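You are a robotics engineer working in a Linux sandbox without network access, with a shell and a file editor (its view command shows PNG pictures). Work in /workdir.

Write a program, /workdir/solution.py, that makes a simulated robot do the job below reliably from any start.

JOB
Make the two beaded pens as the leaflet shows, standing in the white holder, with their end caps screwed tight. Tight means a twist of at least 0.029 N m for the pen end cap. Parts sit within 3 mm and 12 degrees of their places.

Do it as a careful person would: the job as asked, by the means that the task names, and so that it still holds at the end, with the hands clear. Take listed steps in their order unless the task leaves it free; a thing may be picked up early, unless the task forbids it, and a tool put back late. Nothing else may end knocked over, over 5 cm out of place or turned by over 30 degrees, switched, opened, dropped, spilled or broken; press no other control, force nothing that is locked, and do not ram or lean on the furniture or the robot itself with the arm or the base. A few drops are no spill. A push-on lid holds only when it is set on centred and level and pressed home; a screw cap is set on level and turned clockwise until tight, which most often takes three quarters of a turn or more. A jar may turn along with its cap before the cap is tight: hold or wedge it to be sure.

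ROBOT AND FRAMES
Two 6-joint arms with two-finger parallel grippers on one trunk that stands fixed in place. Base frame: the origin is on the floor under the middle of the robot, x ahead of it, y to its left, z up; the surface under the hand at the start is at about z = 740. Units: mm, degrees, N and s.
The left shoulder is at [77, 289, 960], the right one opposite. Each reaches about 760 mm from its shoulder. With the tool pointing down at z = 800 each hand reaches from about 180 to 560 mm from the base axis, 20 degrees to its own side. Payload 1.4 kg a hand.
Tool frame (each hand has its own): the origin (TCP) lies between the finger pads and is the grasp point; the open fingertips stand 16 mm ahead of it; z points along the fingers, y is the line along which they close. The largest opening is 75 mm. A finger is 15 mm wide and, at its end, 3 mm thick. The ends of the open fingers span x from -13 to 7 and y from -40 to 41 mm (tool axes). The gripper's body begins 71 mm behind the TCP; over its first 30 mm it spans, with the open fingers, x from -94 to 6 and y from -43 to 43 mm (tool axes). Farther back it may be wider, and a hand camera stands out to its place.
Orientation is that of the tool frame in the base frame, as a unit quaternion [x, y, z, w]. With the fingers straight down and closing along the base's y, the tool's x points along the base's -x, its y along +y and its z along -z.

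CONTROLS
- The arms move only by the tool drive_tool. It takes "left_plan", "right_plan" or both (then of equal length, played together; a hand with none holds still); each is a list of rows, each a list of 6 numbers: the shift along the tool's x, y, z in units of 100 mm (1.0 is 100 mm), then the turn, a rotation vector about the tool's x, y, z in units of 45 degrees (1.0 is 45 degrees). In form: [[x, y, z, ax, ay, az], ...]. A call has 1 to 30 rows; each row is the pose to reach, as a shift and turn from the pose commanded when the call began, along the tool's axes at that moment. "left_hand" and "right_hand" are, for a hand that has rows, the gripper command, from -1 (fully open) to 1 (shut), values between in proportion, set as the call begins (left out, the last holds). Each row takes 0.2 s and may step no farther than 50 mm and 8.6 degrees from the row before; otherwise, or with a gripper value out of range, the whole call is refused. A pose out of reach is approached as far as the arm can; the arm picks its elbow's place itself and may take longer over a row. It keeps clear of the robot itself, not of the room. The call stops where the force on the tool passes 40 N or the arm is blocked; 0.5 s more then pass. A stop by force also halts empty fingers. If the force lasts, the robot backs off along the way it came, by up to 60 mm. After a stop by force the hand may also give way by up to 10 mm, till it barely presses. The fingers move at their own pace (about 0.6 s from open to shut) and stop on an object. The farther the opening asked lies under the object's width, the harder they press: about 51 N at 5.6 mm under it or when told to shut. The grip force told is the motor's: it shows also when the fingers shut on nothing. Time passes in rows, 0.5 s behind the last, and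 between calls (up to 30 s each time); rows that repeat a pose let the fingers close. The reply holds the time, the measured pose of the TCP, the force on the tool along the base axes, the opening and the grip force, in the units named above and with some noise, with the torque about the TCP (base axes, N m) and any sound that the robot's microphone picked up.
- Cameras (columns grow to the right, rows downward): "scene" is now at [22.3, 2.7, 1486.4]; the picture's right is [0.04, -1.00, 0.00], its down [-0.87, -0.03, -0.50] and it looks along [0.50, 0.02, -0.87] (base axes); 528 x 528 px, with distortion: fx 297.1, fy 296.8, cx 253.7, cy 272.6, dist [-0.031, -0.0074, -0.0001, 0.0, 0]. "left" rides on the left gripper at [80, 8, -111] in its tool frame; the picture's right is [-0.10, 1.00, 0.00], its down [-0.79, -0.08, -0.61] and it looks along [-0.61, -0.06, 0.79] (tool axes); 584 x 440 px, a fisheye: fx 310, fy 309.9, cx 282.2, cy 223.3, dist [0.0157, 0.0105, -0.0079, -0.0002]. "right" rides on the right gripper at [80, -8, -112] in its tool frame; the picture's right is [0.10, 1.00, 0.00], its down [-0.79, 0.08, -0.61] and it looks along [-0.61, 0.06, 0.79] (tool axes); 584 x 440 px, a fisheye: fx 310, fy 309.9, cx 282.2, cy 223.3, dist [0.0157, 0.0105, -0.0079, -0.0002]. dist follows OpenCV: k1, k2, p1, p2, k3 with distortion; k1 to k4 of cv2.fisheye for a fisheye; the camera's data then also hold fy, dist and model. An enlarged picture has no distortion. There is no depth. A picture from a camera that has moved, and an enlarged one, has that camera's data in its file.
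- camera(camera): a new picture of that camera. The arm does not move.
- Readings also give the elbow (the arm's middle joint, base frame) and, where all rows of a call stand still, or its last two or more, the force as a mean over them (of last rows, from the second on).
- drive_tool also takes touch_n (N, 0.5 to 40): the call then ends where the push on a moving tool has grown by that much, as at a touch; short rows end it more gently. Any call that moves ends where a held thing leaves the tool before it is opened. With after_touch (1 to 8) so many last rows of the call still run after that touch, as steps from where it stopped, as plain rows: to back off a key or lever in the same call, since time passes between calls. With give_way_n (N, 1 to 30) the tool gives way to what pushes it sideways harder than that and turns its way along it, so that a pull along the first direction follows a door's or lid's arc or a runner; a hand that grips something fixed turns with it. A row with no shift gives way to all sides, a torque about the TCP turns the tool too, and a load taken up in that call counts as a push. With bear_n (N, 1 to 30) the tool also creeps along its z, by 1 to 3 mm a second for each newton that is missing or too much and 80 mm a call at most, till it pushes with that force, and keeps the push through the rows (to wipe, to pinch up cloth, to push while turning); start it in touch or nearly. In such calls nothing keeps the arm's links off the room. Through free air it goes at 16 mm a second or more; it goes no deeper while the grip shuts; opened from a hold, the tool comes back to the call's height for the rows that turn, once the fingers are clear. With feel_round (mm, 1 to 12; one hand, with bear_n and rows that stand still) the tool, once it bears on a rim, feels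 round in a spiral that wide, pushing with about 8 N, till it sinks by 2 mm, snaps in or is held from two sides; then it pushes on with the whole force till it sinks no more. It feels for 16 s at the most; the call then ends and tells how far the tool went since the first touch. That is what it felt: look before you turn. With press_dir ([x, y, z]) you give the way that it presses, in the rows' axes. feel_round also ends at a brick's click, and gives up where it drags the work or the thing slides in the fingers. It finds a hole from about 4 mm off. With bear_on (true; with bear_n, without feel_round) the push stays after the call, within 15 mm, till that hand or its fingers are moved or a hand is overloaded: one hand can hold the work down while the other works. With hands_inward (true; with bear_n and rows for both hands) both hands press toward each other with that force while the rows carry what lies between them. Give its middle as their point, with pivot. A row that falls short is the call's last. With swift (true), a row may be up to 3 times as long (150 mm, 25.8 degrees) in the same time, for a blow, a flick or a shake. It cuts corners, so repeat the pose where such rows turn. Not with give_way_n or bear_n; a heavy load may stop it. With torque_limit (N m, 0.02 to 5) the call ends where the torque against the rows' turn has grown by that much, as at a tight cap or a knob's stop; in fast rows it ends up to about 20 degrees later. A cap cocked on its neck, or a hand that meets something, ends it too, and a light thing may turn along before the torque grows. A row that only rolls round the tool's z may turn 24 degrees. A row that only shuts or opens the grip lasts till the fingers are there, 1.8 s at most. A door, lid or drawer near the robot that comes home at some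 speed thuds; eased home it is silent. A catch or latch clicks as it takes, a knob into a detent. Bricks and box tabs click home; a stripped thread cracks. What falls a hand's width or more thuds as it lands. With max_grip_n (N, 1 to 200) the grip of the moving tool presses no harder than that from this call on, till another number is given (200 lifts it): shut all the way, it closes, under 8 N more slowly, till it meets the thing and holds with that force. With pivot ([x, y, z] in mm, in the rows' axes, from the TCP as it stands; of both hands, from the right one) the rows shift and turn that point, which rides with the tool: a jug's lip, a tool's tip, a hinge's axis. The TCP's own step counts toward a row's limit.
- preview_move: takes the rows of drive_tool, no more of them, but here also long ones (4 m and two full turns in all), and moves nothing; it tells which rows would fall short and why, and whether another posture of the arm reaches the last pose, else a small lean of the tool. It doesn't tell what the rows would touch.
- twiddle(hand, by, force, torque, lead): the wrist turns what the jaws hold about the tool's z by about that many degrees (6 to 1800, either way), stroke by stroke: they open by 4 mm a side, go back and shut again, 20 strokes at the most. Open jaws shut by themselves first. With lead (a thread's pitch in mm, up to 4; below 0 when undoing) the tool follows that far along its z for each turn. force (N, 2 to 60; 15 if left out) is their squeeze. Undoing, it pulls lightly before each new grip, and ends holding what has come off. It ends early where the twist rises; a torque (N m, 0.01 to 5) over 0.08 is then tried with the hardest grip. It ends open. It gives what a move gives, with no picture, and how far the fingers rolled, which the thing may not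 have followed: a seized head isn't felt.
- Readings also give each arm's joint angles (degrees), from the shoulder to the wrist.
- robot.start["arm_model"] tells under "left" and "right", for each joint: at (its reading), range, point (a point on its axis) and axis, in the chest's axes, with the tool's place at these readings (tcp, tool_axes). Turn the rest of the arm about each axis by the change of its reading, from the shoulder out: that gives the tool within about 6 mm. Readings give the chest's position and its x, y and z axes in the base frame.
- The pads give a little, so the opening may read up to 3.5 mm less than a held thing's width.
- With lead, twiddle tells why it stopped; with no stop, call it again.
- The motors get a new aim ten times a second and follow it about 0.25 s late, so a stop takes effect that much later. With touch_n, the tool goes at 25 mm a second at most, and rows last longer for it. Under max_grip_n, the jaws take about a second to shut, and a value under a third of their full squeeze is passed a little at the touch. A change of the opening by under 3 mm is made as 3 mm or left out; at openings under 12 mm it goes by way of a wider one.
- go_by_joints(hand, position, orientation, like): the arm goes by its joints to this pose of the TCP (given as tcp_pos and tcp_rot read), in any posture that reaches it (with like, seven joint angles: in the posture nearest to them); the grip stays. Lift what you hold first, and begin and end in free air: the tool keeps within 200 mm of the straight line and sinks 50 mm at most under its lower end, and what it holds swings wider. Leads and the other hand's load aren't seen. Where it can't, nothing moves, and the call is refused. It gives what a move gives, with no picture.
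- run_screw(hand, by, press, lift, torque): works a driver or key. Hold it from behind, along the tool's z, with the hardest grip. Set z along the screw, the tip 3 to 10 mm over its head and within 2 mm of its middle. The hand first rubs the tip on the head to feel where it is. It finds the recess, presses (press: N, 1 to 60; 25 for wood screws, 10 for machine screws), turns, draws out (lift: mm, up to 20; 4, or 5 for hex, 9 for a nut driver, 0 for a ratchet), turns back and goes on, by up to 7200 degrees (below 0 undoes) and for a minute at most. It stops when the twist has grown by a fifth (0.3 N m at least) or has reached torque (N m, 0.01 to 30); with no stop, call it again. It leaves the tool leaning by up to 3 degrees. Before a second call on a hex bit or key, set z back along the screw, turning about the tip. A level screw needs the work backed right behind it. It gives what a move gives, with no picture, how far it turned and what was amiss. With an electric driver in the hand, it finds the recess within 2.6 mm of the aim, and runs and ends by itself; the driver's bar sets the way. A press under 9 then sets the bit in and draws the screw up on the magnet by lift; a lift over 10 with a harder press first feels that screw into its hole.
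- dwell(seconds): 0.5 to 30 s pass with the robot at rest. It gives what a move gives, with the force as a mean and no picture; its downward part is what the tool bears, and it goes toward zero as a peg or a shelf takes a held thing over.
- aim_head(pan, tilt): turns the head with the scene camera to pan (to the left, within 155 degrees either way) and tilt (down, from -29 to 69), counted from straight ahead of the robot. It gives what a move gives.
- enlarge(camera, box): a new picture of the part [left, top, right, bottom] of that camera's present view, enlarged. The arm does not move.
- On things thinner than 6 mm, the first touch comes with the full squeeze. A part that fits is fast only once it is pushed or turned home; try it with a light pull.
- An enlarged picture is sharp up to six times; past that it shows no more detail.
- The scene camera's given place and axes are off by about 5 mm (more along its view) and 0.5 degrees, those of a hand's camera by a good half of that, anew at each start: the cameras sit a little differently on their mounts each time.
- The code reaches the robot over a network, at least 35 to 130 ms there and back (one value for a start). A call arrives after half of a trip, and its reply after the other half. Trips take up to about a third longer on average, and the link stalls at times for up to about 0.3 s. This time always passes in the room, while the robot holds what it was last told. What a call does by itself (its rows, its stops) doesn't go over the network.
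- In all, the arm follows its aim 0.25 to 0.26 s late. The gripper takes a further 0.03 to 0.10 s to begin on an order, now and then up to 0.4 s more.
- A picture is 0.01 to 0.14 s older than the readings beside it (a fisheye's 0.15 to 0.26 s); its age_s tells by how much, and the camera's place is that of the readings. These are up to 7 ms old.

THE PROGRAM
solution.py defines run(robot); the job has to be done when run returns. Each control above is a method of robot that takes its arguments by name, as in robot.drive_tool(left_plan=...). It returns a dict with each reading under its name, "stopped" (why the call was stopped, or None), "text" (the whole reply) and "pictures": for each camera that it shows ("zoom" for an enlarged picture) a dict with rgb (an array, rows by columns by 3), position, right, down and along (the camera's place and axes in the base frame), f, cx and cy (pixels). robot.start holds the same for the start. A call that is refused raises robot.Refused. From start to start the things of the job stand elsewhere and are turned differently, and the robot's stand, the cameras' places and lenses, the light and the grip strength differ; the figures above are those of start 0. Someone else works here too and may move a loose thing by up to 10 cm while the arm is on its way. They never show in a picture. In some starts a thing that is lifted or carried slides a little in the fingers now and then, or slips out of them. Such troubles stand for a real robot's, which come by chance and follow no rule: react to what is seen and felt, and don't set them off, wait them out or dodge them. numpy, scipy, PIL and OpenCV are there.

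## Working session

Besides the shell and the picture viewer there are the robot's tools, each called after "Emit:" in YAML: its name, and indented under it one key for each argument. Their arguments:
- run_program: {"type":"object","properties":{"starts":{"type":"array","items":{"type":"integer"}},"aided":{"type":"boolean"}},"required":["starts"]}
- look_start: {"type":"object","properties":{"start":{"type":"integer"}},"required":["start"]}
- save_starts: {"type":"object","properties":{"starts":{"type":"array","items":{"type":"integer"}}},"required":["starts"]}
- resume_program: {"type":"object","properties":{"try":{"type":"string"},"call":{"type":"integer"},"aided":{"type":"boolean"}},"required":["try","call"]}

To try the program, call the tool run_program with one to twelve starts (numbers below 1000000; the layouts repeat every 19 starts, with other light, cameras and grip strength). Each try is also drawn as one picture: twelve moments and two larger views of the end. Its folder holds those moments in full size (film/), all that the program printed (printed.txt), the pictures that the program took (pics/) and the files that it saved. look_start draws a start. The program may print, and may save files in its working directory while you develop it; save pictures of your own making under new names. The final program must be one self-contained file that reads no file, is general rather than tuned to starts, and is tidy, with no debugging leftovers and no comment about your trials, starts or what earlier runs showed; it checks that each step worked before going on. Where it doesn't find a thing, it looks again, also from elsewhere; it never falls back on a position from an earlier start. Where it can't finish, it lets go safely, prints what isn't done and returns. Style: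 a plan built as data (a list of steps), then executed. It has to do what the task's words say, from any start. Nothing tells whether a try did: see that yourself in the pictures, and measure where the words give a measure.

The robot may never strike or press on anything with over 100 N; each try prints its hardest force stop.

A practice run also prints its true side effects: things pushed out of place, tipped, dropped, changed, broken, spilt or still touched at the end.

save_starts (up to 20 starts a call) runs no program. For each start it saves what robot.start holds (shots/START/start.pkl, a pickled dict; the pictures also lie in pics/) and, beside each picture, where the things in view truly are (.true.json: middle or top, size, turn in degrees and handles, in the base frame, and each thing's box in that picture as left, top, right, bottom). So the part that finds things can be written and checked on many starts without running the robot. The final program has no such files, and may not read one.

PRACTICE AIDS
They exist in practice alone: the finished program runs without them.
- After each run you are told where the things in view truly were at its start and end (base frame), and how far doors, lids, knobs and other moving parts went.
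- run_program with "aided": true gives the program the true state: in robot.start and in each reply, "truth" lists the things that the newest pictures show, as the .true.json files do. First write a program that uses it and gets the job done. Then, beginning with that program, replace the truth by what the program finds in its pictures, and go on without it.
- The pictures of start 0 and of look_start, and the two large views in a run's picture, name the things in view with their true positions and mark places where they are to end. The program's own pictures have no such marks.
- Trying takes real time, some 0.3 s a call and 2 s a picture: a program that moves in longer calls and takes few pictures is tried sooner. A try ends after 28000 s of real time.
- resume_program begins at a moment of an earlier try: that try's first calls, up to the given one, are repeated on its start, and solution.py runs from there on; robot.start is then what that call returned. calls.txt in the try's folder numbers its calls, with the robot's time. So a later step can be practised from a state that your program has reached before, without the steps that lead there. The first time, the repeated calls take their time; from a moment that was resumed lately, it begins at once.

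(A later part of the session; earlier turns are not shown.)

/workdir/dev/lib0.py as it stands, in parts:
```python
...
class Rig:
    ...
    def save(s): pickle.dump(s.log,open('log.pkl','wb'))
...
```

Emit:
run_program:
  starts: [20001,20002,20003,20004,20005,20006,20007,20008,20009,20010,20011,20012]

```text
start 20001: the program ran to its end; ended at 1081 s after 783 calls; force stops 0; side effects: none; picture: runs/039_start20001/film.png
truly, at the start (base frame, mm): pen holder middle [554.0, 18.0, 760.0], turned -56.0 degrees; beadable pen middle [396.0, -14.0, 764.0], turned -92.0 degrees; round bead middle [529.0, 233.0, 769.0], turned -105.0 degrees; faceted bead middle [491.0, -305.0, 769.0], turned -97.0 degrees; flower bead middle [457.0, 195.0, 774.0], turned -105.0 degrees; round bead middle [564.0, -202.0, 769.0], turned -97.0 degrees; beadable pen middle [440.0, -16.0, 764.0], turned -92.0 degrees; round bead middle [551.0, -312.0, 769.0], turned -97.0 degrees; star bead middle [504.0, -195.0, 774.0], turned -97.0 degrees; faceted bead middle [515.0, 179.0, 769.0], turned -105.0 degrees; round bead middle [485.0, 301.0, 769.0], turned -105.0 degrees; pen end cap middle [471.0, 248.0, 769.0], turned -105.0 degrees; pen end cap middle [557.0, -257.0, 769.0], turned -97.0 degrees; cube bead middle [543.0, 286.0, 768.0], turned -105.0 degrees; pin board middle [500.0, 240.0, 754.0], turned -105.0 degrees; short divider middle [440.0, -720.0, 764.0], turned -90.0 degrees
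truly, at the end (base frame, mm): pen holder middle [554.0, 18.0, 760.0], turned -57.0 degrees; beadable pen middle [532.0, 51.0, 822.0], turned -54.0 degrees; round bead middle [531.0, 51.0, 833.0], turned -153.0 degrees; faceted bead middle [531.0, 51.0, 847.0], turned -70.0 degrees; flower bead middle [531.0, 51.0, 866.0], turned -47.0 degrees; round bead middle [531.0, 51.0, 885.0], turned -75.0 degrees; beadable pen middle [577.0, -14.0, 822.0], turned -41.0 degrees; round bead middle [578.0, -14.0, 833.0], turned -65.0 degrees; star bead middle [578.0, -14.0, 852.0], turned -143.0 degrees; faceted bead middle [578.0, -14.0, 871.0], turned -114.0 degrees; round bead middle [579.0, -13.0, 885.0], turned -146.0 degrees; pen end cap middle [532.0, 51.0, 898.0], turned 127.0 degrees; pen end cap middle [579.0, -12.0, 898.0], turned -130.0 degrees; heart bead middle [497.0, -251.0, 774.0], turned -97.0 degrees; cube bead middle [542.0, 286.0, 768.0], turned -104.0 degrees; pin board middle [500.0, 240.0, 754.0], turned -104.0 degrees
Both pens are made.

start 20002: the program ran to its end; ended at 971 s after 670 calls; force stops 0; side effects: none; picture: runs/039_start20002/film.png
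truly, at the start (base frame, mm): pen holder middle [501.0, 84.0, 760.0], turned 45.0 degrees; beadable pen middle [323.0, 57.0, 764.0], turned -103.0 degrees; round bead middle [467.0, 305.0, 769.0], turned -98.0 degrees; faceted bead middle [460.0, -185.0, 769.0], turned -103.0 degrees; flower bead middle [400.0, 260.0, 774.0], turned -98.0 degrees; round bead middle [543.0, -92.0, 769.0], turned -103.0 degrees; beadable pen middle [366.0, 48.0, 764.0], turned -103.0 degrees; round bead middle [518.0, -199.0, 769.0], turned -103.0 degrees; star bead middle [485.0, -78.0, 774.0], turned -103.0 degrees; faceted bead middle [459.0, 251.0, 769.0], turned -98.0 degrees; round bead middle [415.0, 368.0, 769.0], turned -98.0 degrees; pen end cap middle [408.0, 314.0, 769.0], turned -98.0 degrees; pen end cap middle [531.0, -146.0, 769.0], turned -103.0 degrees; heart bead middle [472.0, -132.0, 774.0], turned -103.0 degrees; pin board middle [437.0, 309.0, 754.0], turned -98.0 degrees; pen rest middle [345.0, 55.0, 752.0], turned -103.0 degrees
truly, at the end (base frame, mm): pen holder middle [501.0, 84.0, 760.0], turned 45.0 degrees; beadable pen middle [530.0, 112.0, 822.0], turned -27.0 degrees; round bead middle [530.0, 112.0, 833.0], turned -137.0 degrees; faceted bead middle [530.0, 112.0, 847.0], turned -72.0 degrees; flower bead middle [531.0, 112.0, 866.0], turned 144.0 degrees; round bead middle [530.0, 113.0, 885.0], turned -94.0 degrees; beadable pen middle [473.0, 56.0, 822.0], turned -43.0 degrees; round bead middle [473.0, 57.0, 833.0], turned -67.0 degrees; star bead middle [472.0, 57.0, 852.0], turned -133.0 degrees; faceted bead middle [473.0, 57.0, 871.0], turned -157.0 degrees; round bead middle [473.0, 57.0, 885.0], turned -155.0 degrees; pen end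 cap middle [530.0, 112.0, 898.0], turned 138.0 degrees; pen end cap middle [473.0, 57.0, 898.0], turned -145.0 degrees; cube bead middle [475.0, 360.0, 768.0], turned -98.0 degrees; pin board middle [437.0, 310.0, 754.0], turned -98.0 degrees; heart bead middle [472.0, -132.0, 774.0], turned -103.0 degrees
Both pens are made.

start 20003: the program ran to its end; ended at 1225 s after 835 calls; force stops 0; side effects: none; picture: runs/039_start20003/film.png
truly, at the start (base frame, mm): pen holder middle [505.0, 110.0, 760.0], turned -56.0 degrees; beadable pen middle [326.0, 89.0, 764.0], turned -81.0 degrees; round bead middle [526.0, 355.0, 769.0], turned -112.0 degrees; faceted bead middle [431.0, -227.0, 769.0], turned -58.0 degrees; flower bead middle [450.0, 327.0, 774.0], turned -112.0 degrees; round bead middle [423.0, -102.0, 769.0], turned -58.0 degrees; beadable pen middle [370.0, 96.0, 764.0], turned -81.0 degrees; round bead middle [482.0, -195.0, 769.0], turned -58.0 degrees; star bead middle [372.0, -134.0, 774.0], turned -58.0 degrees; faceted bead middle [506.0, 304.0, 769.0], turned -112.0 degrees; round bead middle [491.0, 429.0, 769.0], turned -112.0 degrees; pen end cap middle [471.0, 378.0, 769.0], turned -112.0 degrees; pen end cap middle [452.0, -149.0, 769.0], turned -58.0 degrees; pen rest middle [348.0, 96.0, 752.0], turned -81.0 degrees; short divider middle [390.0, -620.0, 764.0], turned -90.0 degrees; long divider middle [430.0, -620.0, 764.0], turned -90.0 degrees
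truly, at the end (base frame, mm): pen holder middle [506.0, 109.0, 760.0], turned -56.0 degrees; beadable pen middle [482.0, 144.0, 822.0], turned -38.0 degrees; round bead middle [481.0, 144.0, 833.0], turned -135.0 degrees; faceted bead middle [481.0, 144.0, 847.0], turned -25.0 degrees; flower bead middle [480.0, 144.0, 866.0], turned 142.0 degrees; round bead middle [479.0, 145.0, 885.0], turned -35.0 degrees; beadable pen middle [529.0, 78.0, 822.0], turned -28.0 degrees; round bead middle [529.0, 78.0, 833.0], turned -20.0 degrees; star bead middle [529.0, 79.0, 852.0], turned 38.0 degrees; faceted bead middle [529.0, 79.0, 871.0], turned -150.0 degrees; round bead middle [529.0, 79.0, 885.0], turned 102.0 degrees; pen end cap middle [479.0, 145.0, 898.0], turned 146.0 degrees; pen end cap middle [530.0, 79.0, 898.0], turned -100.0 degrees; heart bead middle [401.0, -182.0, 774.0], turned -57.0 degrees; pin board middle [498.0, 367.0, 754.0], turned -112.0 degrees; cube bead middle [546.0, 406.0, 768.0], turned -112.0 degrees
thread / green round / teal pen: the green round slipped out
thread / green round / teal pen: the fingers don't come round the green round
thread / green round / teal pen: the fingers don't come round the green round
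thread / green round / teal pen: the fingers don't come round the green round
Both pens are made.

start 20004: the program ran to its end; ended at 998 s after 624 calls; force stops 0; side effects: none; picture: runs/039_start20004/film.png
truly, at the start (base frame, mm): pen holder middle [473.0, 72.0, 760.0], turned -73.0 degrees; beadable pen middle [296.0, 29.0, 764.0], turned -59.0 degrees; round bead middle [402.0, 271.0, 769.0], turned -122.0 degrees; faceted bead middle [316.0, -206.0, 769.0], turned -80.0 degrees; flower bead middle [323.0, 256.0, 774.0], turned -122.0 degrees; round bead middle [355.0, -87.0, 769.0], turned -80.0 degrees; beadable pen middle [334.0, 52.0, 764.0], turned -59.0 degrees; round bead middle [375.0, -195.0, 769.0], turned -80.0 degrees; star bead middle [296.0, -98.0, 774.0], turned -80.0 degrees; faceted bead middle [373.0, 224.0, 769.0], turned -122.0 degrees; round bead middle [380.0, 349.0, 769.0], turned -122.0 degrees; pen end cap middle [351.0, 302.0, 769.0], turned -122.0 degrees; pen end cap middle [365.0, -141.0, 769.0], turned -80.0 degrees; heart bead middle [306.0, -152.0, 774.0], turned -80.0 degrees; pin board middle [336.0, -147.0, 754.0], turned -80.0 degrees; pen rest middle [314.0, 43.0, 752.0], turned -59.0 degrees
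truly, at the end (base frame, mm): pen holder middle [473.0, 72.0, 760.0], turned -73.0 degrees; beadable pen middle [463.0, 109.0, 822.0], turned 43.0 degrees; round bead middle [463.0, 109.0, 833.0], turned -132.0 degrees; faceted bead middle [464.0, 108.0, 847.0], turned -69.0 degrees; flower bead middle [464.0, 108.0, 866.0], turned 143.0 degrees; round bead middle [464.0, 108.0, 885.0], turned -51.0 degrees; beadable pen middle [485.0, 34.0, 822.0], turned 35.0 degrees; round bead middle [486.0, 34.0, 833.0], turned -55.0 degrees; star bead middle [485.0, 33.0, 852.0], turned -138.0 degrees; faceted bead middle [486.0, 34.0, 871.0], turned -160.0 degrees; round bead middle [485.0, 33.0, 885.0], turned 180.0 degrees; pen end cap middle [464.0, 107.0, 898.0], turned 108.0 degrees; pen end cap middle [486.0, 34.0, 898.0], turned -149.0 degrees; cube bead middle [431.0, 318.0, 768.0], turned -122.0 degrees; pin board middle [376.0, 287.0, 754.0], turned -122.0 degrees; heart bead middle [305.0, -152.0, 774.0], turned -80.0 degrees
Both pens are made.

start 20005: the program ran to its end; ended at 1077 s after 766 calls; force stops 0; side effects: none; picture: runs/039_start20005/film.png
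truly, at the start (base frame, mm): pen holder middle [520.0, 76.0, 760.0], turned 100.0 degrees; beadable pen middle [328.0, 59.0, 764.0], turned -106.0 degrees; round bead middle [447.0, 293.0, 769.0], turned -65.0 degrees; faceted bead middle [379.0, -202.0, 769.0], turned -110.0 degrees; flower bead middle [415.0, 218.0, 774.0], turned -65.0 degrees; round bead middle [473.0, -120.0, 769.0], turned -110.0 degrees; beadable pen middle [370.0, 47.0, 764.0], turned -106.0 degrees; round bead middle [435.0, -223.0, 769.0], turned -110.0 degrees; star bead middle [417.0, -99.0, 774.0], turned -110.0 degrees; faceted bead middle [470.0, 243.0, 769.0], turned -65.0 degrees; round bead middle [369.0, 317.0, 769.0], turned -65.0 degrees; pen end cap middle [392.0, 267.0, 769.0], turned -65.0 degrees; pen end cap middle [454.0, -172.0, 769.0], turned -110.0 degrees; pen rest middle [350.0, 56.0, 752.0], turned -106.0 degrees; pin board middle [419.0, 280.0, 754.0], turned -65.0 degrees; short divider middle [390.0, -670.0, 764.0], turned -90.0 degrees
truly, at the end (base frame, mm): pen holder middle [520.0, 76.0, 760.0], turned 100.0 degrees; beadable pen middle [513.0, 115.0, 822.0], turned -27.0 degrees; round bead middle [513.0, 115.0, 833.0], turned -97.0 degrees; faceted bead middle [513.0, 115.0, 847.0], turned -76.0 degrees; flower bead middle [512.0, 115.0, 866.0], turned -35.0 degrees; round bead middle [513.0, 115.0, 885.0], turned -89.0 degrees; beadable pen middle [527.0, 37.0, 822.0], turned -39.0 degrees; round bead middle [527.0, 37.0, 833.0], turned -74.0 degrees; star bead middle [527.0, 37.0, 852.0], turned -131.0 degrees; faceted bead middle [527.0, 37.0, 871.0], turned -107.0 degrees; round bead middle [527.0, 37.0, 885.0], turned -115.0 degrees; pen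 end cap middle [513.0, 115.0, 898.0], turned 172.0 degrees; pen end cap middle [527.0, 36.0, 898.0], turned -172.0 degrees; cube bead middle [423.0, 342.0, 768.0], turned -65.0 degrees; pin board middle [419.0, 280.0, 754.0], turned -65.0 degrees; heart bead middle [397.0, -151.0, 774.0], turned -110.0 degrees
Both pens are made.

start 20006: the program ran to its end; ended at 1021 s after 724 calls; force stops 0; side effects: none; picture: runs/039_start20006/film.png
truly, at the start (base frame, mm): pen holder middle [547.0, 96.0, 760.0], turned -102.0 degrees; beadable pen middle [377.0, 101.0, 764.0], turned -89.0 degrees; round bead middle [543.0, 328.0, 769.0], turned -69.0 degrees; faceted bead middle [457.0, -214.0, 769.0], turned -86.0 degrees; flower bead middle [506.0, 256.0, 774.0], turned -69.0 degrees; round bead middle [510.0, -100.0, 769.0], turned -86.0 degrees; beadable pen middle [421.0, 102.0, 764.0], turned -89.0 degrees; round bead middle [517.0, -209.0, 769.0], turned -86.0 degrees; star bead middle [450.0, -104.0, 774.0], turned -86.0 degrees; faceted bead middle [562.0, 277.0, 769.0], turned -69.0 degrees; round bead middle [467.0, 358.0, 769.0], turned -69.0 degrees; pen end cap middle [487.0, 307.0, 769.0], turned -69.0 degrees; pen end cap middle [513.0, -155.0, 769.0], turned -86.0 degrees; cube bead middle [523.0, 379.0, 768.0], turned -69.0 degrees; short divider middle [440.0, -670.0, 764.0], turned -90.0 degrees; pin board middle [515.0, 317.0, 754.0], turned -69.0 degrees
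truly, at the end (base frame, mm): pen holder middle [547.0, 96.0, 760.0], turned -102.0 degrees; beadable pen middle [555.0, 135.0, 822.0], turned -32.0 degrees; round bead middle [555.0, 135.0, 833.0], turned -98.0 degrees; faceted bead middle [555.0, 135.0, 847.0], turned -72.0 degrees; flower bead middle [554.0, 135.0, 866.0], turned -30.0 degrees; round bead middle [555.0, 135.0, 885.0], turned -64.0 degrees; beadable pen middle [540.0, 58.0, 822.0], turned -41.0 degrees; round bead middle [540.0, 58.0, 833.0], turned -59.0 degrees; star bead middle [540.0, 59.0, 852.0], turned -140.0 degrees; faceted bead middle [541.0, 59.0, 871.0], turned -109.0 degrees; round bead middle [541.0, 60.0, 885.0], turned -121.0 degrees; pen end cap middle [555.0, 135.0, 899.0], turned -171.0 degrees; pen end cap middle [542.0, 60.0, 898.0], turned -135.0 degrees; cube bead middle [522.0, 379.0, 768.0], turned -69.0 degrees; pin board middle [514.0, 317.0, 754.0], turned -69.0 degrees; heart bead middle [453.0, -159.0, 774.0], turned -86.0 degrees
Both pens are made.

start 20007: the program ran to its end; ended at 1116 s after 748 calls; force stops 0; side effects: none; picture: runs/039_start20007/film.png
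truly, at the start (base frame, mm): pen holder middle [479.0, 38.0, 760.0], turned 88.0 degrees; beadable pen middle [352.0, 37.0, 764.0], turned -94.0 degrees; round bead middle [499.0, 277.0, 769.0], turned -68.0 degrees; faceted bead middle [363.0, -255.0, 769.0], turned -79.0 degrees; flower bead middle [464.0, 204.0, 774.0], turned -68.0 degrees; round bead middle [401.0, -136.0, 769.0], turned -79.0 degrees; beadable pen middle [395.0, 34.0, 764.0], turned -94.0 degrees; round bead middle [422.0, -244.0, 769.0], turned -79.0 degrees; star bead middle [342.0, -147.0, 774.0], turned -79.0 degrees; faceted bead middle [520.0, 226.0, 769.0], turned -68.0 degrees; round bead middle [423.0, 305.0, 769.0], turned -68.0 degrees; pen end cap middle [443.0, 254.0, 769.0], turned -68.0 degrees; pen end cap middle [412.0, -190.0, 769.0], turned -79.0 degrees; heart bead middle [353.0, -201.0, 774.0], turned -79.0 degrees; pen rest middle [374.0, 39.0, 752.0], turned -94.0 degrees; pin board middle [382.0, -196.0, 754.0], turned -79.0 degrees
truly, at the end (base frame, mm): pen holder middle [480.0, 38.0, 760.0], turned 88.0 degrees; beadable pen middle [481.0, 78.0, 822.0], turned -43.0 degrees; round bead middle [482.0, 78.0, 833.0], turned -89.0 degrees; faceted bead middle [482.0, 78.0, 847.0], turned -4.0 degrees; flower bead middle [481.0, 78.0, 866.0], turned -33.0 degrees; round bead middle [482.0, 78.0, 885.0], turned -64.0 degrees; beadable pen middle [480.0, -2.0, 822.0], turned -51.0 degrees; round bead middle [480.0, -1.0, 833.0], turned -50.0 degrees; star bead middle [481.0, -1.0, 852.0], turned -141.0 degrees; faceted bead middle [482.0, -1.0, 871.0], turned -119.0 degrees; round bead middle [482.0, -1.0, 885.0], turned -119.0 degrees; pen end cap middle [481.0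, 78.0, 899.0], turned -177.0 degrees; pen end cap middle [483.0, -1.0, 898.0], turned -139.0 degrees; heart bead middle [351.0, -202.0, 774.0], turned -79.0 degrees; cube bead middle [477.0, 328.0, 768.0], turned -68.0 degrees; pin board middle [381.0, -196.0, 754.0], turned -79.0 degrees
Both pens are made.

start 20008: the program ran to its end; ended at 988 s after 684 calls; force stops 0; side effects: none; picture: runs/039_start20008/film.png
truly, at the start (base frame, mm): pen holder middle [485.0, 76.0, 760.0], turned -110.0 degrees; beadable pen middle [335.0, 71.0, 764.0], turned -96.0 degrees; round bead middle [470.0, 308.0, 769.0], turned -87.0 degrees; faceted bead middle [372.0, -216.0, 769.0], turned -69.0 degrees; flower bead middle [413.0, 251.0, 774.0], turned -87.0 degrees; round bead middle [389.0, -92.0, 769.0], turned -69.0 degrees; beadable pen middle [379.0, 67.0, 764.0], turned -96.0 degrees; round bead middle [428.0, -194.0, 769.0], turned -69.0 degrees; star bead middle [333.0, -113.0, 774.0], turned -69.0 degrees; faceted bead middle [473.0, 253.0, 769.0], turned -87.0 degrees; round bead middle [407.0, 360.0, 769.0], turned -87.0 degrees; pen end cap middle [410.0, 305.0, 769.0], turned -87.0 degrees; pen end cap middle [408.0, -143.0, 769.0], turned -69.0 degrees; heart bead middle [352.0, -164.0, 774.0], turned -69.0 degrees; pin board middle [380.0, -154.0, 754.0], turned -69.0 degrees; pen rest middle [357.0, 72.0, 752.0], turned -96.0 degrees
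truly, at the end (base frame, mm): pen holder middle [485.0, 77.0, 760.0], turned -110.0 degrees; beadable pen middle [499.0, 113.0, 822.0], turned -37.0 degrees; round bead middle [499.0, 112.0, 833.0], turned -122.0 degrees; faceted bead middle [499.0, 112.0, 847.0], turned -8.0 degrees; flower bead middle [499.0, 113.0, 866.0], turned -33.0 degrees; round bead middle [499.0, 112.0, 885.0], turned -41.0 degrees; beadable pen middle [471.0, 39.0, 822.0], turned -50.0 degrees; round bead middle [471.0, 39.0, 833.0], turned -46.0 degrees; star bead middle [470.0, 39.0, 852.0], turned -144.0 degrees; faceted bead middle [470.0, 39.0, 871.0], turned -108.0 degrees; round bead middle [470.0, 39.0, 885.0], turned -139.0 degrees; pen end cap middle [499.0, 112.0, 898.0], turned 166.0 degrees; pen end cap middle [471.0, 39.0, 898.0], turned -130.0 degrees; cube bead middle [466.0, 363.0, 768.0], turned -87.0 degrees; heart bead middle [352.0, -165.0, 774.0], turned -69.0 degrees; pin board middle [440.0, 307.0, 754.0], turned -87.0 degrees
Both pens are made.

start 20009: the program ran to its end; ended at 1026 s after 689 calls; force stops 0; side effects: none; picture: runs/039_start20009/film.png
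truly, at the start (base frame, mm): pen holder middle [488.0, 78.0, 760.0], turned 78.0 degrees; beadable pen middle [344.0, 128.0, 764.0], turned -83.0 degrees; round bead middle [537.0, 310.0, 769.0], turned -69.0 degrees; faceted bead middle [376.0, -201.0, 769.0], turned -120.0 degrees; flower bead middle [500.0, 238.0, 774.0], turned -69.0 degrees; round bead middle [483.0, -136.0, 769.0], turned -120.0 degrees; beadable pen middle [387.0, 133.0, 764.0], turned -83.0 degrees; round bead middle [428.0, -231.0, 769.0], turned -120.0 degrees; star bead middle [431.0, -106.0, 774.0], turned -120.0 degrees; faceted bead middle [557.0, 258.0, 769.0], turned -69.0 degrees; round bead middle [462.0, 340.0, 769.0], turned -69.0 degrees; pen end cap middle [481.0, 289.0, 769.0], turned -69.0 degrees; pen end cap middle [455.0, -183.0, 769.0], turned -120.0 degrees; heart bead middle [403.0, -153.0, 774.0], turned -120.0 degrees; pin board middle [429.0, -168.0, 754.0], turned -120.0 degrees; pen rest middle [365.0, 134.0, 752.0], turned -83.0 degrees
truly, at the end (base frame, mm): pen holder middle [489.0, 78.0, 760.0], turned 78.0 degrees; beadable pen middle [497.0, 117.0, 822.0], turned -22.0 degrees; round bead middle [497.0, 117.0, 833.0], turned -97.0 degrees; faceted bead middle [497.0, 118.0, 847.0], turned -60.0 degrees; flower bead middle [497.0, 118.0, 866.0], turned -26.0 degrees; round bead middle [497.0, 118.0, 885.0], turned -82.0 degrees; beadable pen middle [482.0, 40.0, 822.0], turned -43.0 degrees; round bead middle [483.0, 39.0, 833.0], turned -81.0 degrees; star bead middle [483.0, 39.0, 852.0], turned -134.0 degrees; faceted bead middle [484.0, 40.0, 871.0], turned -112.0 degrees; round bead middle [484.0, 40.0, 885.0], turned -112.0 degrees; pen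 end cap middle [497.0, 117.0, 899.0], turned -163.0 degrees; pen end cap middle [484.0, 40.0, 898.0], turned -160.0 degrees; cube bead middle [517.0, 362.0, 768.0], turned -69.0 degrees; heart bead middle [402.0, -153.0, 774.0], turned -120.0 degrees; pin board middle [509.0, 300.0, 754.0], turned -69.0 degrees
Both pens are made.

start 20010: the program ran to its end; ended at 1157 s after 854 calls; force stops 0; side effects: none; picture: runs/039_start20010/film.png
truly, at the start (base frame, mm): pen holder middle [518.0, 49.0, 760.0], turned -111.0 degrees; beadable pen middle [347.0, 62.0, 764.0], turned -99.0 degrees; round bead middle [438.0, 278.0, 769.0], turned -77.0 degrees; faceted bead middle [359.0, -258.0, 769.0], turned -80.0 degrees; flower bead middle [392.0, 212.0, 774.0], turned -77.0 degrees; round bead middle [398.0, -139.0, 769.0], turned -80.0 degrees; beadable pen middle [391.0, 55.0, 764.0], turned -99.0 degrees; round bead middle [418.0, -247.0, 769.0], turned -80.0 degrees; star bead middle [339.0, -150.0, 774.0], turned -80.0 degrees; faceted bead middle [450.0, 225.0, 769.0], turned -77.0 degrees; round bead middle [367.0, 318.0, 769.0], turned -77.0 degrees; pen end cap middle [379.0, 265.0, 769.0], turned -77.0 degrees; pen end cap middle [408.0, -193.0, 769.0], turned -80.0 degrees; pen rest middle [370.0, 62.0, 752.0], turned -99.0 degrees; pin board middle [409.0, 271.0, 754.0], turned -77.0 degrees; heart bead middle [349.0, -204.0, 774.0], turned -80.0 degrees
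truly, at the end (base frame, mm): pen holder middle [518.0, 49.0, 760.0], turned -111.0 degrees; beadable pen middle [533.0, 86.0, 822.0], turned -38.0 degrees; round bead middle [532.0, 86.0, 833.0], turned -103.0 degrees; faceted bead middle [533.0, 86.0, 847.0], turned -26.0 degrees; flower bead middle [532.0, 87.0, 866.0], turned -25.0 degrees; round bead middle [533.0, 87.0, 885.0], turned -57.0 degrees; beadable pen middle [504.0, 11.0, 822.0], turned -47.0 degrees; round bead middle [504.0, 12.0, 833.0], turned -50.0 degrees; star bead middle [505.0, 11.0, 852.0], turned -140.0 degrees; faceted bead middle [504.0, 11.0, 871.0], turned -115.0 degrees; round bead middle [504.0, 11.0, 885.0], turned -128.0 degrees; pen end cap middle [532.0, 86.0, 898.0], turned 133.0 degrees; pen end cap middle [504.0, 12.0, 899.0], turned -143.0 degrees; cube bead middle [425.0, 332.0, 768.0], turned -77.0 degrees; heart bead middle [349.0, -204.0, 774.0], turned -80.0 degrees; pin board middle [408.0, 272.0, 754.0], turned -77.0 degrees
thread / beige faceted / pink pen: the beige faceted does not go over the rod
Both pens are made.

start 20011: the program ran to its end; ended at 1099 s after 737 calls; force stops 0; side effects: none; picture: runs/039_start20011/film.png
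truly, at the start (base frame, mm): pen holder middle [544.0, -31.0, 760.0], turned 109.0 degrees; beadable pen middle [362.0, -42.0, 764.0], turned -86.0 degrees; round bead middle [522.0, 186.0, 769.0], turned -95.0 degrees; faceted bead middle [534.0, -331.0, 769.0], turned -84.0 degrees; flower bead middle [458.0, 137.0, 774.0], turned -95.0 degrees; round bead middle [582.0, -215.0, 769.0], turned -84.0 degrees; beadable pen middle [406.0, -39.0, 764.0], turned -86.0 degrees; round bead middle [594.0, -325.0, 769.0], turned -84.0 degrees; star bead middle [522.0, -222.0, 774.0], turned -84.0 degrees; faceted bead middle [517.0, 131.0, 769.0], turned -95.0 degrees; round bead middle [467.0, 246.0, 769.0], turned -95.0 degrees; pen end cap middle [462.0, 191.0, 769.0], turned -95.0 degrees; pen end cap middle [588.0, -270.0, 769.0], turned -84.0 degrees; heart bead middle [528.0, -277.0, 774.0], turned -84.0 degrees; pen rest middle [383.0, -38.0, 752.0], turned -86.0 degrees; pin board middle [558.0, -273.0, 754.0], turned -84.0 degrees
truly, at the end (base frame, mm): pen holder middle [544.0, -31.0, 760.0], turned 109.0 degrees; beadable pen middle [532.0, 6.0, 822.0], turned 45.0 degrees; round bead middle [532.0, 5.0, 833.0], turned -129.0 degrees; faceted bead middle [533.0, 6.0, 847.0], turned -21.0 degrees; flower bead middle [533.0, 6.0, 866.0], turned -46.0 degrees; round bead middle [533.0, 5.0, 885.0], turned -70.0 degrees; beadable pen middle [557.0, -69.0, 822.0], turned 44.0 degrees; round bead middle [557.0, -69.0, 833.0], turned -44.0 degrees; star bead middle [557.0, -69.0, 852.0], turned -142.0 degrees; faceted bead middle [557.0, -69.0, 871.0], turned -113.0 degrees; round bead middle [557.0, -69.0, 885.0], turned -136.0 degrees; pen end cap middle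 [534.0, 5.0, 898.0], turned 178.0 degrees; pen end cap middle [557.0, -69.0, 899.0], turned -135.0 degrees; heart bead middle [528.0, -276.0, 774.0], turned -84.0 degrees; cube bead middle [526.0, 241.0, 768.0], turned -95.0 degrees; pin board middle [491.0, 189.0, 754.0], turned -95.0 degrees
Both pens are made.

start 20012: the program ran to its end; ended at 1012 s after 709 calls; force stops 0; side effects: none; picture: runs/039_start20012/film.png
truly, at the start (base frame, mm): pen holder middle [509.0, 40.0, 760.0], turned 113.0 degrees; beadable pen middle [356.0, -1.0, 764.0], turned -101.0 degrees; round bead middle [534.0, 322.0, 769.0], turned -91.0 degrees; faceted bead middle [455.0, -262.0, 769.0], turned -89.0 degrees; flower bead middle [473.0, 268.0, 774.0], turned -91.0 degrees; round bead middle [512.0, -150.0, 769.0], turned -89.0 degrees; beadable pen middle [399.0, -9.0, 764.0], turned -101.0 degrees; round bead middle [515.0, -260.0, 769.0], turned -89.0 degrees; star bead middle [452.0, -152.0, 774.0], turned -89.0 degrees; faceted bead middle [533.0, 267.0, 769.0], turned -91.0 degrees; round bead middle [475.0, 378.0, 769.0], turned -91.0 degrees; pen end cap middle [474.0, 323.0, 769.0], turned -91.0 degrees; pen end cap middle [513.0, -205.0, 769.0], turned -89.0 degrees; heart bead middle [453.0, -207.0, 774.0], turned -89.0 degrees; pen rest middle [378.0, -2.0, 752.0], turned -101.0 degrees; pin board middle [483.0, -206.0, 754.0], turned -89.0 degrees
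truly, at the end (base frame, mm): pen holder middle [510.0, 40.0, 760.0], turned 113.0 degrees; beadable pen middle [494.0, 76.0, 822.0], turned -41.0 degrees; round bead middle [495.0, 76.0, 833.0], turned -171.0 degrees; faceted bead middle [495.0, 75.0, 847.0], turned -74.0 degrees; flower bead middle [494.0, 75.0, 866.0], turned -42.0 degrees; round bead middle [494.0, 75.0, 885.0], turned -63.0 degrees; beadable pen middle [527.0, 4.0, 822.0], turned -47.0 degrees; round bead middle [528.0, 4.0, 833.0], turned -51.0 degrees; star bead middle [528.0, 4.0, 852.0], turned -143.0 degrees; faceted bead middle [528.0, 4.0, 871.0], turned -116.0 degrees; round bead middle [528.0, 5.0, 885.0], turned -148.0 degrees; pen end cap middle [494.0, 75.0, 898.0], turned 159.0 degrees; pen end cap middle [529.0, 5.0, 898.0], turned -126.0 degrees; heart bead middle [453.0, -207.0, 774.0], turned -89.0 degrees; cube bead middle [534.0, 377.0, 768.0], turned -91.0 degrees; pin board middle [503.0, 322.0, 754.0], turned -91.0 degrees
Both pens are made.
```

```bash
cd /workdir; cmp solution.py /tmp/final_039.py && echo same; wc -l solution.py; python3 -c "import ast;ast.parse(open('solution.py').read());print('ok')"; grep -nE "open\(|pickle|truth|imwrite|\.save" solution.py | head; ls -d */ | head -30; ls -d *039* */*039* 2>/dev/null | head -20
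```

```text
same
1983 solution.py
ok
dev/
pics/
runs/
shots/
src/
start0/
runs/039_start20001
runs/039_start20002
runs/039_start20003
runs/039_start20004
runs/039_start20005
runs/039_start20006
runs/039_start20007
runs/039_start20008
runs/039_start20009
runs/039_start20010
runs/039_start20011
runs/039_start20012
```

```bash
cd /workdir/runs; for d in 039_start*; do echo "== $d"; cat $d/printed.txt; done; ls 039_start20003 | head; ls 039_start20003/pics | wc -l; wc -l 039_start20003/calls.txt 039_start20010/calls.txt
```

```text
== 039_start20001
Both pens are made.
== 039_start20002
Both pens are made.
== 039_start20003
thread / green round / teal pen: the green round slipped out
thread / green round / teal pen: the fingers don't come round the green round
thread / green round / teal pen: the fingers don't come round the green round
thread / green round / teal pen: the fingers don't come round the green round
Both pens are made.
== 039_start20004
Both pens are made.
== 039_start20005
Both pens are made.
== 039_start20006
Both pens are made.
== 039_start20007
Both pens are made.
== 039_start20008
Both pens are made.
== 039_start20009
Both pens are made.
== 039_start20010
thread / beige faceted / pink pen: the beige faceted does not go over the rod
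Both pens are made.
== 039_start20011
Both pens are made.
== 039_start20012
Both pens are made.
calls.txt
film
film.png
pics
printed.txt
solution.py
614
  835 039_start20003/calls.txt
  854 039_start20010/calls.txt
 1689 total
```

View /workdir/runs/039_start20003/film.png

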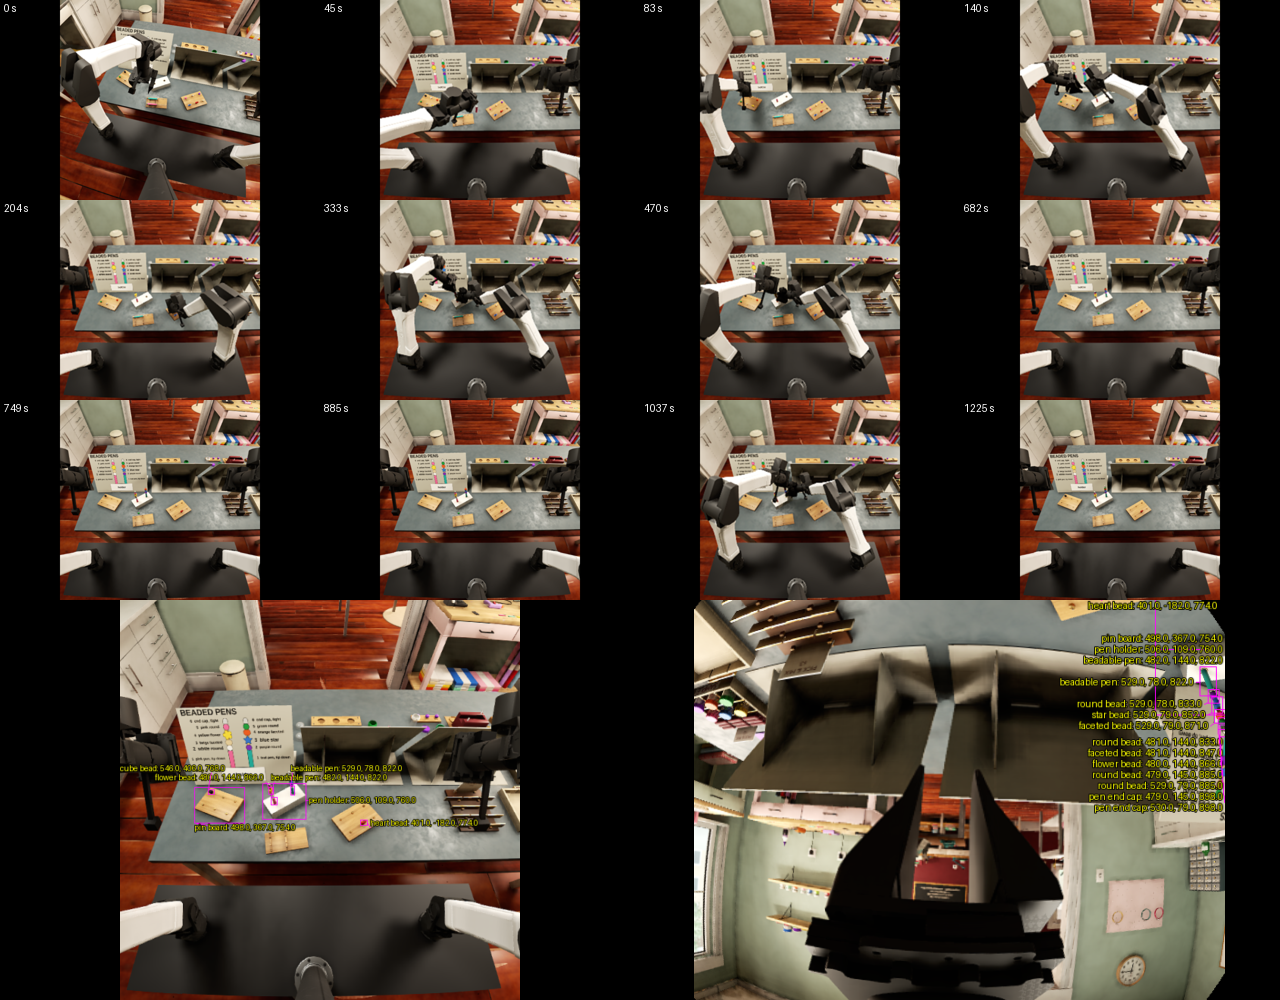

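```bash
cd /workdir/runs; sed -n '1,3p' 039_start20003/calls.txt | cut -c1-220; echo; sed -n '690,790p' 039_start20003/calls.txt | cut -c1-130; grep -n "come round" -B32 -A12 ../solution.py | sed -n 1,90p
```

```text
1 2.9 s drive_tool
2 5.7 s drive_tool
3 6.9 s aim_head

690 967.6 s drive_tool
691 968.5 s drive_tool
692 968.6 s enlarge
693 970.9 s drive_tool
694 970.9 s enlarge
695 973.6 s drive_tool
696 973.6 s enlarge
697 976.5 s drive_tool
698 981.4 s drive_tool
699 981.5 s enlarge
700 981.6 s enlarge
701 983.7 s drive_tool
702 984.9 s drive_tool
703 986.0 s drive_tool
704 986.1 s enlarge
705 986.2 s enlarge
706 988.1 s drive_tool
707 988.2 s enlarge
708 988.3 s enlarge
709 989.9 s drive_tool
710 990.8 s drive_tool
711 991.8 s drive_tool
712 992.8 s drive_tool
713 994.0 s drive_tool
714 994.0 s enlarge
715 1016.0 s drive_tool
716 1016.8 s drive_tool
717 1020.2 s drive_tool
718 1020.3 s camera
719 1022.5 s drive_tool
720 1023.7 s drive_tool
721 1024.7 s drive_tool
722 1024.7 s enlarge
723 1026.1 s drive_tool
724 1027.0 s drive_tool
725 1028.2 s drive_tool
726 1028.3 s enlarge
727 1029.3 s drive_tool
728 1029.4 s enlarge
729 1030.9 s drive_tool
730 1031.9 s drive_tool
731 1035.1 s drive_tool
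732 1035.1 s enlarge
733 1037.0 s drive_tool
734 1038.1 s drive_tool
735 1039.1 s drive_tool
736 1039.1 s enlarge
737 1042.7 s drive_tool
738 1046.1 s drive_tool
739 1046.2 s enlarge
740 1047.4 s drive_tool
741 1048.8 s drive_tool
742 1054.2 s drive_tool
743 1055.2 s drive_tool
744 1058.5 s drive_tool
745 1058.6 s enlarge
746 1059.9 s drive_tool
747 1061.1 s drive_tool
748 1062.1 s drive_tool
749 1063.4 s drive_tool
750 1067.6 s drive_tool
751 1068.6 s drive_tool
752 1072.0 s drive_tool
753 1072.0 s enlarge
754 1073.5 s drive_tool
755 1077.7 s drive_tool
756 1078.7 s drive_tool
757 1082.1 s drive_tool
758 1082.2 s enlarge
759 1083.7 s drive_tool
760 1087.5 s drive_tool
761 1088.4 s drive_tool
762 1091.8 s drive_tool
763 1091.9 s enlarge
764 1093.4 s drive_tool
765 1097.2 s drive_tool
766 1098.1 s drive_tool
767 1101.5 s drive_tool
768 1101.6 s enlarge
769 1103.1 s drive_tool
770 1106.8 s drive_tool
771 1107.8 s drive_tool
772 1111.2 s drive_tool
773 1111.3 s enlarge
774 1112.7 s drive_tool
775 1116.9 s drive_tool
776 1117.9 s drive_tool
777 1121.3 s drive_tool
778 1121.4 s enlarge
779 1122.8 s drive_tool
780 1126.6 s drive_tool
781 1127.6 s drive_tool
782 1131.0 s drive_tool
783 1131.1 s enlarge
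784 1132.6 s drive_tool
785 1137.5 s drive_tool
786 1138.3 s drive_tool
787 1141.7 s drive_tool
788 1141.8 s enlarge
789 1143.3 s drive_tool
790 1147.0 s drive_tool
1502-
1503-    def __init__(self, robot):
1504-        super().__init__(robot)
1505-        self.holes = {}    # for each pen, the mouth of its hole in the holder's axes
1506-        self.put = None    # the orientation in which the thing in hand is to be brought
1507-        self.taken = None  # the pose in which the hand took it
1508-
1509-    def hole(self, name):
1510-        """The mouth of the hole for this pen, in the holder's axes: the pink pen stands to the left."""
1511-        if not self.holes:
1512-            holes = [np.array([x, 0, HOLDER_TOP]) for x in HOLES]
1513-            self.holes = dict(zip(PENS_AT_REST, sorted(holes, key=lambda hole: -self.world.point("holder", hole)[1])))
1514-        return self.holes[name]
1515-
1516-    def land(self, name, base):
1517-        """Enter a pen as standing in the holder, or a part as resting on what its pen bears so far."""
1518-        world = self.world
1519-        if base == "holder":
1520-            return world.put(name, base, frame((*self.hole(name)[:2], HOLE_FLOOR)), IN_HOLE)
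1521-        height = CAP_SEAT if name in CAPS else BARREL_TOP + sum(PARTS[n].height for n in world.borne(base))
1522-        spin = heading((inverse(world.pose(base)) @ world.pose(name))[:2, 0])
1523-        world.put(name, base, frame(height * UP, turn(z=spin)), (0.4, 0.4, 0.4, 2, 2, 15))
1524-
1525-    def close_in(self, hand, name, spot, rot, margin):
1526-        """Bring the open fingers round a spot, given in a thing's axes, checking by eye."""
1527-        world = self.world
1528-        self.move(hand, backed(tool_at(world.point(name, spot), rot), 3), step=12)
1529-        for within in np.outer(np.linspace(1, 2, 6), (1.8, 1.2, 2.0)):
1530-            self.creep(hand, world.point(hand, GRASP), world.point(name, spot), rot, 0.7 * within, tries=3)
1531-            self.see(hand, [name], [world.point(name, spot)], margin)
1532-            if (np.abs((world.point(name, spot) - world.point(hand, GRASP)) @ rot) < within).all():
1533-                return
1534:        raise Trouble("the fingers don't come round the " + name)
1535-
1536-    def seize(self, hand, name, width, force):
1537-        """Shut the fingers on something of about this width."""
1538-        if not max(EMPTY, width - 3) < self.grip(hand, 0, force) < width + 1.5:
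1539-            self.grip(hand, width + 12)
1540-            raise Trouble("the fingers missed the " + name)
1541-
1542-    def set_down(self, hand, name, tool):
1543-        """Lower a held thing to a tool pose, or to its height where that can't be reached, and let go."""
1544-        world = self.world
1545-        with contextlib.suppress(Trouble):
1546-            self.move(hand, shifted(world.pose(hand), 25 * UP), step=5)
```

```bash
cd /workdir/runs/039_start20003; ls pics | grep png | tail -110 | tr '\n' ' '; echo; sed -n '590,690p' calls.txt | awk '{printf "%s:%s:%s ", $1,$2,substr($4,1,3)}'; echo; sed -n '790,835p' calls.txt | awk '{printf "%s:%s:%s ", $1,$2,substr($4,1,3)}'
```

```text
561_zoom.png 565_zoom.png 569_zoom.png 576_scene.png 577_zoom.png 578_zoom.png 579_zoom.png 580_zoom.png 581_zoom.png 582_zoom.png 584_left.png 585_zoom.png 587_left.png 588_zoom.png 590_left.png 591_zoom.png 593_left.png 594_zoom.png 598_left.png 604_zoom.png 608_zoom.png 612_zoom.png 616_zoom.png 620_zoom.png 624_zoom.png 631_scene.png 632_zoom.png 633_zoom.png 634_zoom.png 635_zoom.png 636_zoom.png 637_zoom.png 639_left.png 640_zoom.png 642_left.png 643_zoom.png 645_left.png 646_zoom.png 648_left.png 649_zoom.png 653_left.png 658_zoom.png 663_zoom.png 667_zoom.png 671_zoom.png 675_zoom.png 679_zoom.png 686_scene.png 687_zoom.png 688_zoom.png 689_zoom.png 690_zoom.png 691_zoom.png 692_zoom.png 694_left.png 695_zoom.png 697_left.png 698_zoom.png 700_left.png 701_zoom.png 703_left.png 704_zoom.png 707_left.png 710_zoom.png 712_zoom.png 714_zoom.png 719_zoom.png 720_zoom.png 723_zoom.png 724_zoom.png 727_zoom.png 728_zoom.png 732_zoom.png 733_zoom.png 736_zoom.png 740_right.png 744_zoom.png 746_zoom.png 748_zoom.png 751_zoom.png 752_zoom.png 757_zoom.png 758_zoom.png 760_zoom.png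 761_zoom.png 767_zoom.png 771_right.png 775_zoom.png 779_zoom.png 781_zoom.png 785_zoom.png 790_zoom.png 793_zoom.png 799_zoom.png 807_zoom.png 812_zoom.png 818_zoom.png 823_zoom.png 828_zoom.png 833_zoom.png 838_zoom.png 843_zoom.png 849_zoom.png 854_zoom.png 859_zoom.png 864_zoom.png 869_zoom.png 874_zoom.png 881_zoom.png 890_zoom.png 
590:824.2:enl 591:828.0:dri 592:828.0:cam 593:828.2:enl 594:834.2:dri 595:834.2:cam 596:834.5:enl 597:837.6:dri 598:837.7:cam 599:837.9:enl 600:847.2:dri 601:852.7:dri 602:853.6:dri 603:853.7:cam 604:855.8:dri 605:857.2:dri 606:858.4:dri 607:859.3:dri 608:859.4:enl 609:860.5:dri 610:861.5:dri 611:862.5:dri 612:862.5:enl 613:863.6:dri 614:864.6:dri 615:865.6:dri 616:865.6:enl 617:866.8:dri 618:867.8:dri 619:868.7:dri 620:868.8:enl 621:869.9:dri 622:870.9:dri 623:871.8:dri 624:871.9:enl 625:873.0:dri 626:874.0:dri 627:875.0:dri 628:875.1:enl 629:876.3:dri 630:877.0:dri 631:877.8:dri 632:879.2:dri 633:884.0:dri 634:885.1:aim 635:885.1:cam 636:885.2:enl 637:885.4:enl 638:885.7:enl 639:886.0:enl 640:886.9:enl 641:887.1:enl 642:891.4:dri 643:891.5:cam 644:891.7:enl 645:895.5:dri 646:895.6:cam 647:895.9:enl 648:901.8:dri 649:901.9:cam 650:902.1:enl 651:905.2:dri 652:905.3:cam 653:905.5:enl 654:913.8:dri 655:918.4:dri 656:918.5:cam 657:920.6:dri 658:922.0:dri 659:922.0:enl 660:924.3:dri 661:924.4:enl 662:927.2:dri 663:927.3:enl 664:932.9:dri 665:935.5:dri 666:941.3:dri 667:941.3:enl 668:941.4:enl 669:943.5:dri 670:944.4:dri 671:944.5:enl 672:944.6:enl 673:946.5:dri 674:947.5:dri 675:947.5:enl 676:947.6:enl 677:949.3:dri 678:950.5:dri 679:951.6:dri 680:951.7:enl 681:951.8:enl 682:953.2:dri 683:954.3:dri 684:954.4:enl 685:959.2:dri 686:960.0:dri 687:964.4:dri 688:964.5:cam 689:966.4:dri 690:967.6:dri 
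790:1147.0:dri 791:1148.0:dri 792:1151.4:dri 793:1151.5:enl 794:1153.0:dri 795:1156.7:dri 796:1157.7:dri 797:1161.1:dri 798:1161.2:enl 799:1162.7:dri 800:1166.4:dri 801:1167.4:dri 802:1170.8:dri 803:1170.9:enl 804:1172.4:dri 805:1176.6:dri 806:1177.5:dri 807:1180.9:dri 808:1181.0:enl 809:1182.5:dri 810:1187.8:dri 811:1188.8:dri 812:1192.2:dri 813:1192.3:enl 814:1193.8:dri 815:1196.4:dri 816:1197.4:dri 817:1199.4:dri 818:1199.4:enl 819:1200.5:dri 820:1201.7:dri 821:1203.0:dri 822:1204.7:dri 823:1205.6:dri 824:1207.4:dri 825:1207.4:enl 826:1208.7:dri 827:1210.1:dri 828:1211.6:dri 829:1212.6:dri 830:1213.8:dri 831:1214.8:dri 832:1216.0:dri 833:1216.0:enl 834:1219.7:dri 835:1224.9:dri 
```

```bash
cd /workdir/runs/039_start20003/pics; ls | grep png | sed -n '150,215p' | tr '\n' ' '; python3 - <<'E'
from PIL import Image, ImageDraw
import os
names=[n for n in sorted(os.listdir('.')) if n.endswith('.png') and 480<=int(n[:3])<=715]
names=[n for n in names if 'scene' not in n]
print(len(names))
W=128
cols=12
rows=(len(names)+cols-1)//cols
im=Image.new('RGB',(cols*W,rows*W))
d=ImageDraw.Draw(im)
for i,n in enumerate(names):
    p=Image.open(n).convert('RGB'); p.thumbnail((W,W))
    im.paste(p,((i%cols)*W,(i//cols)*W)); d.text(((i%cols)*W+2,(i//cols)*W+2),n[:5],fill=(255,255,0))
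im.save('/tmp/m20003.png')
E
```

```text
450_zoom.png 453_zoom.png 454_zoom.png 457_zoom.png 458_zoom.png 460_zoom.png 461_zoom.png 462_zoom.png 463_zoom.png 466_zoom.png 471_left.png 475_zoom.png 479_zoom.png 481_zoom.png 483_zoom.png 486_zoom.png 487_zoom.png 490_zoom.png 491_zoom.png 494_zoom.png 495_zoom.png 497_zoom.png 498_zoom.png 501_zoom.png 505_left.png 508_zoom.png 510_zoom.png 512_zoom.png 514_zoom.png 521_scene.png 522_zoom.png 523_zoom.png 524_zoom.png 525_zoom.png 526_zoom.png 527_zoom.png 529_left.png 530_zoom.png 532_left.png 533_zoom.png 535_left.png 536_zoom.png 538_left.png 539_zoom.png 543_left.png 549_zoom.png 553_zoom.png 557_zoom.png 561_zoom.png 565_zoom.png 569_zoom.png 576_scene.png 577_zoom.png 578_zoom.png 579_zoom.png 580_zoom.png 581_zoom.png 582_zoom.png 584_left.png 585_zoom.png 587_left.png 588_zoom.png 590_left.png 591_zoom.png 593_left.png 594_zoom.png 97
```

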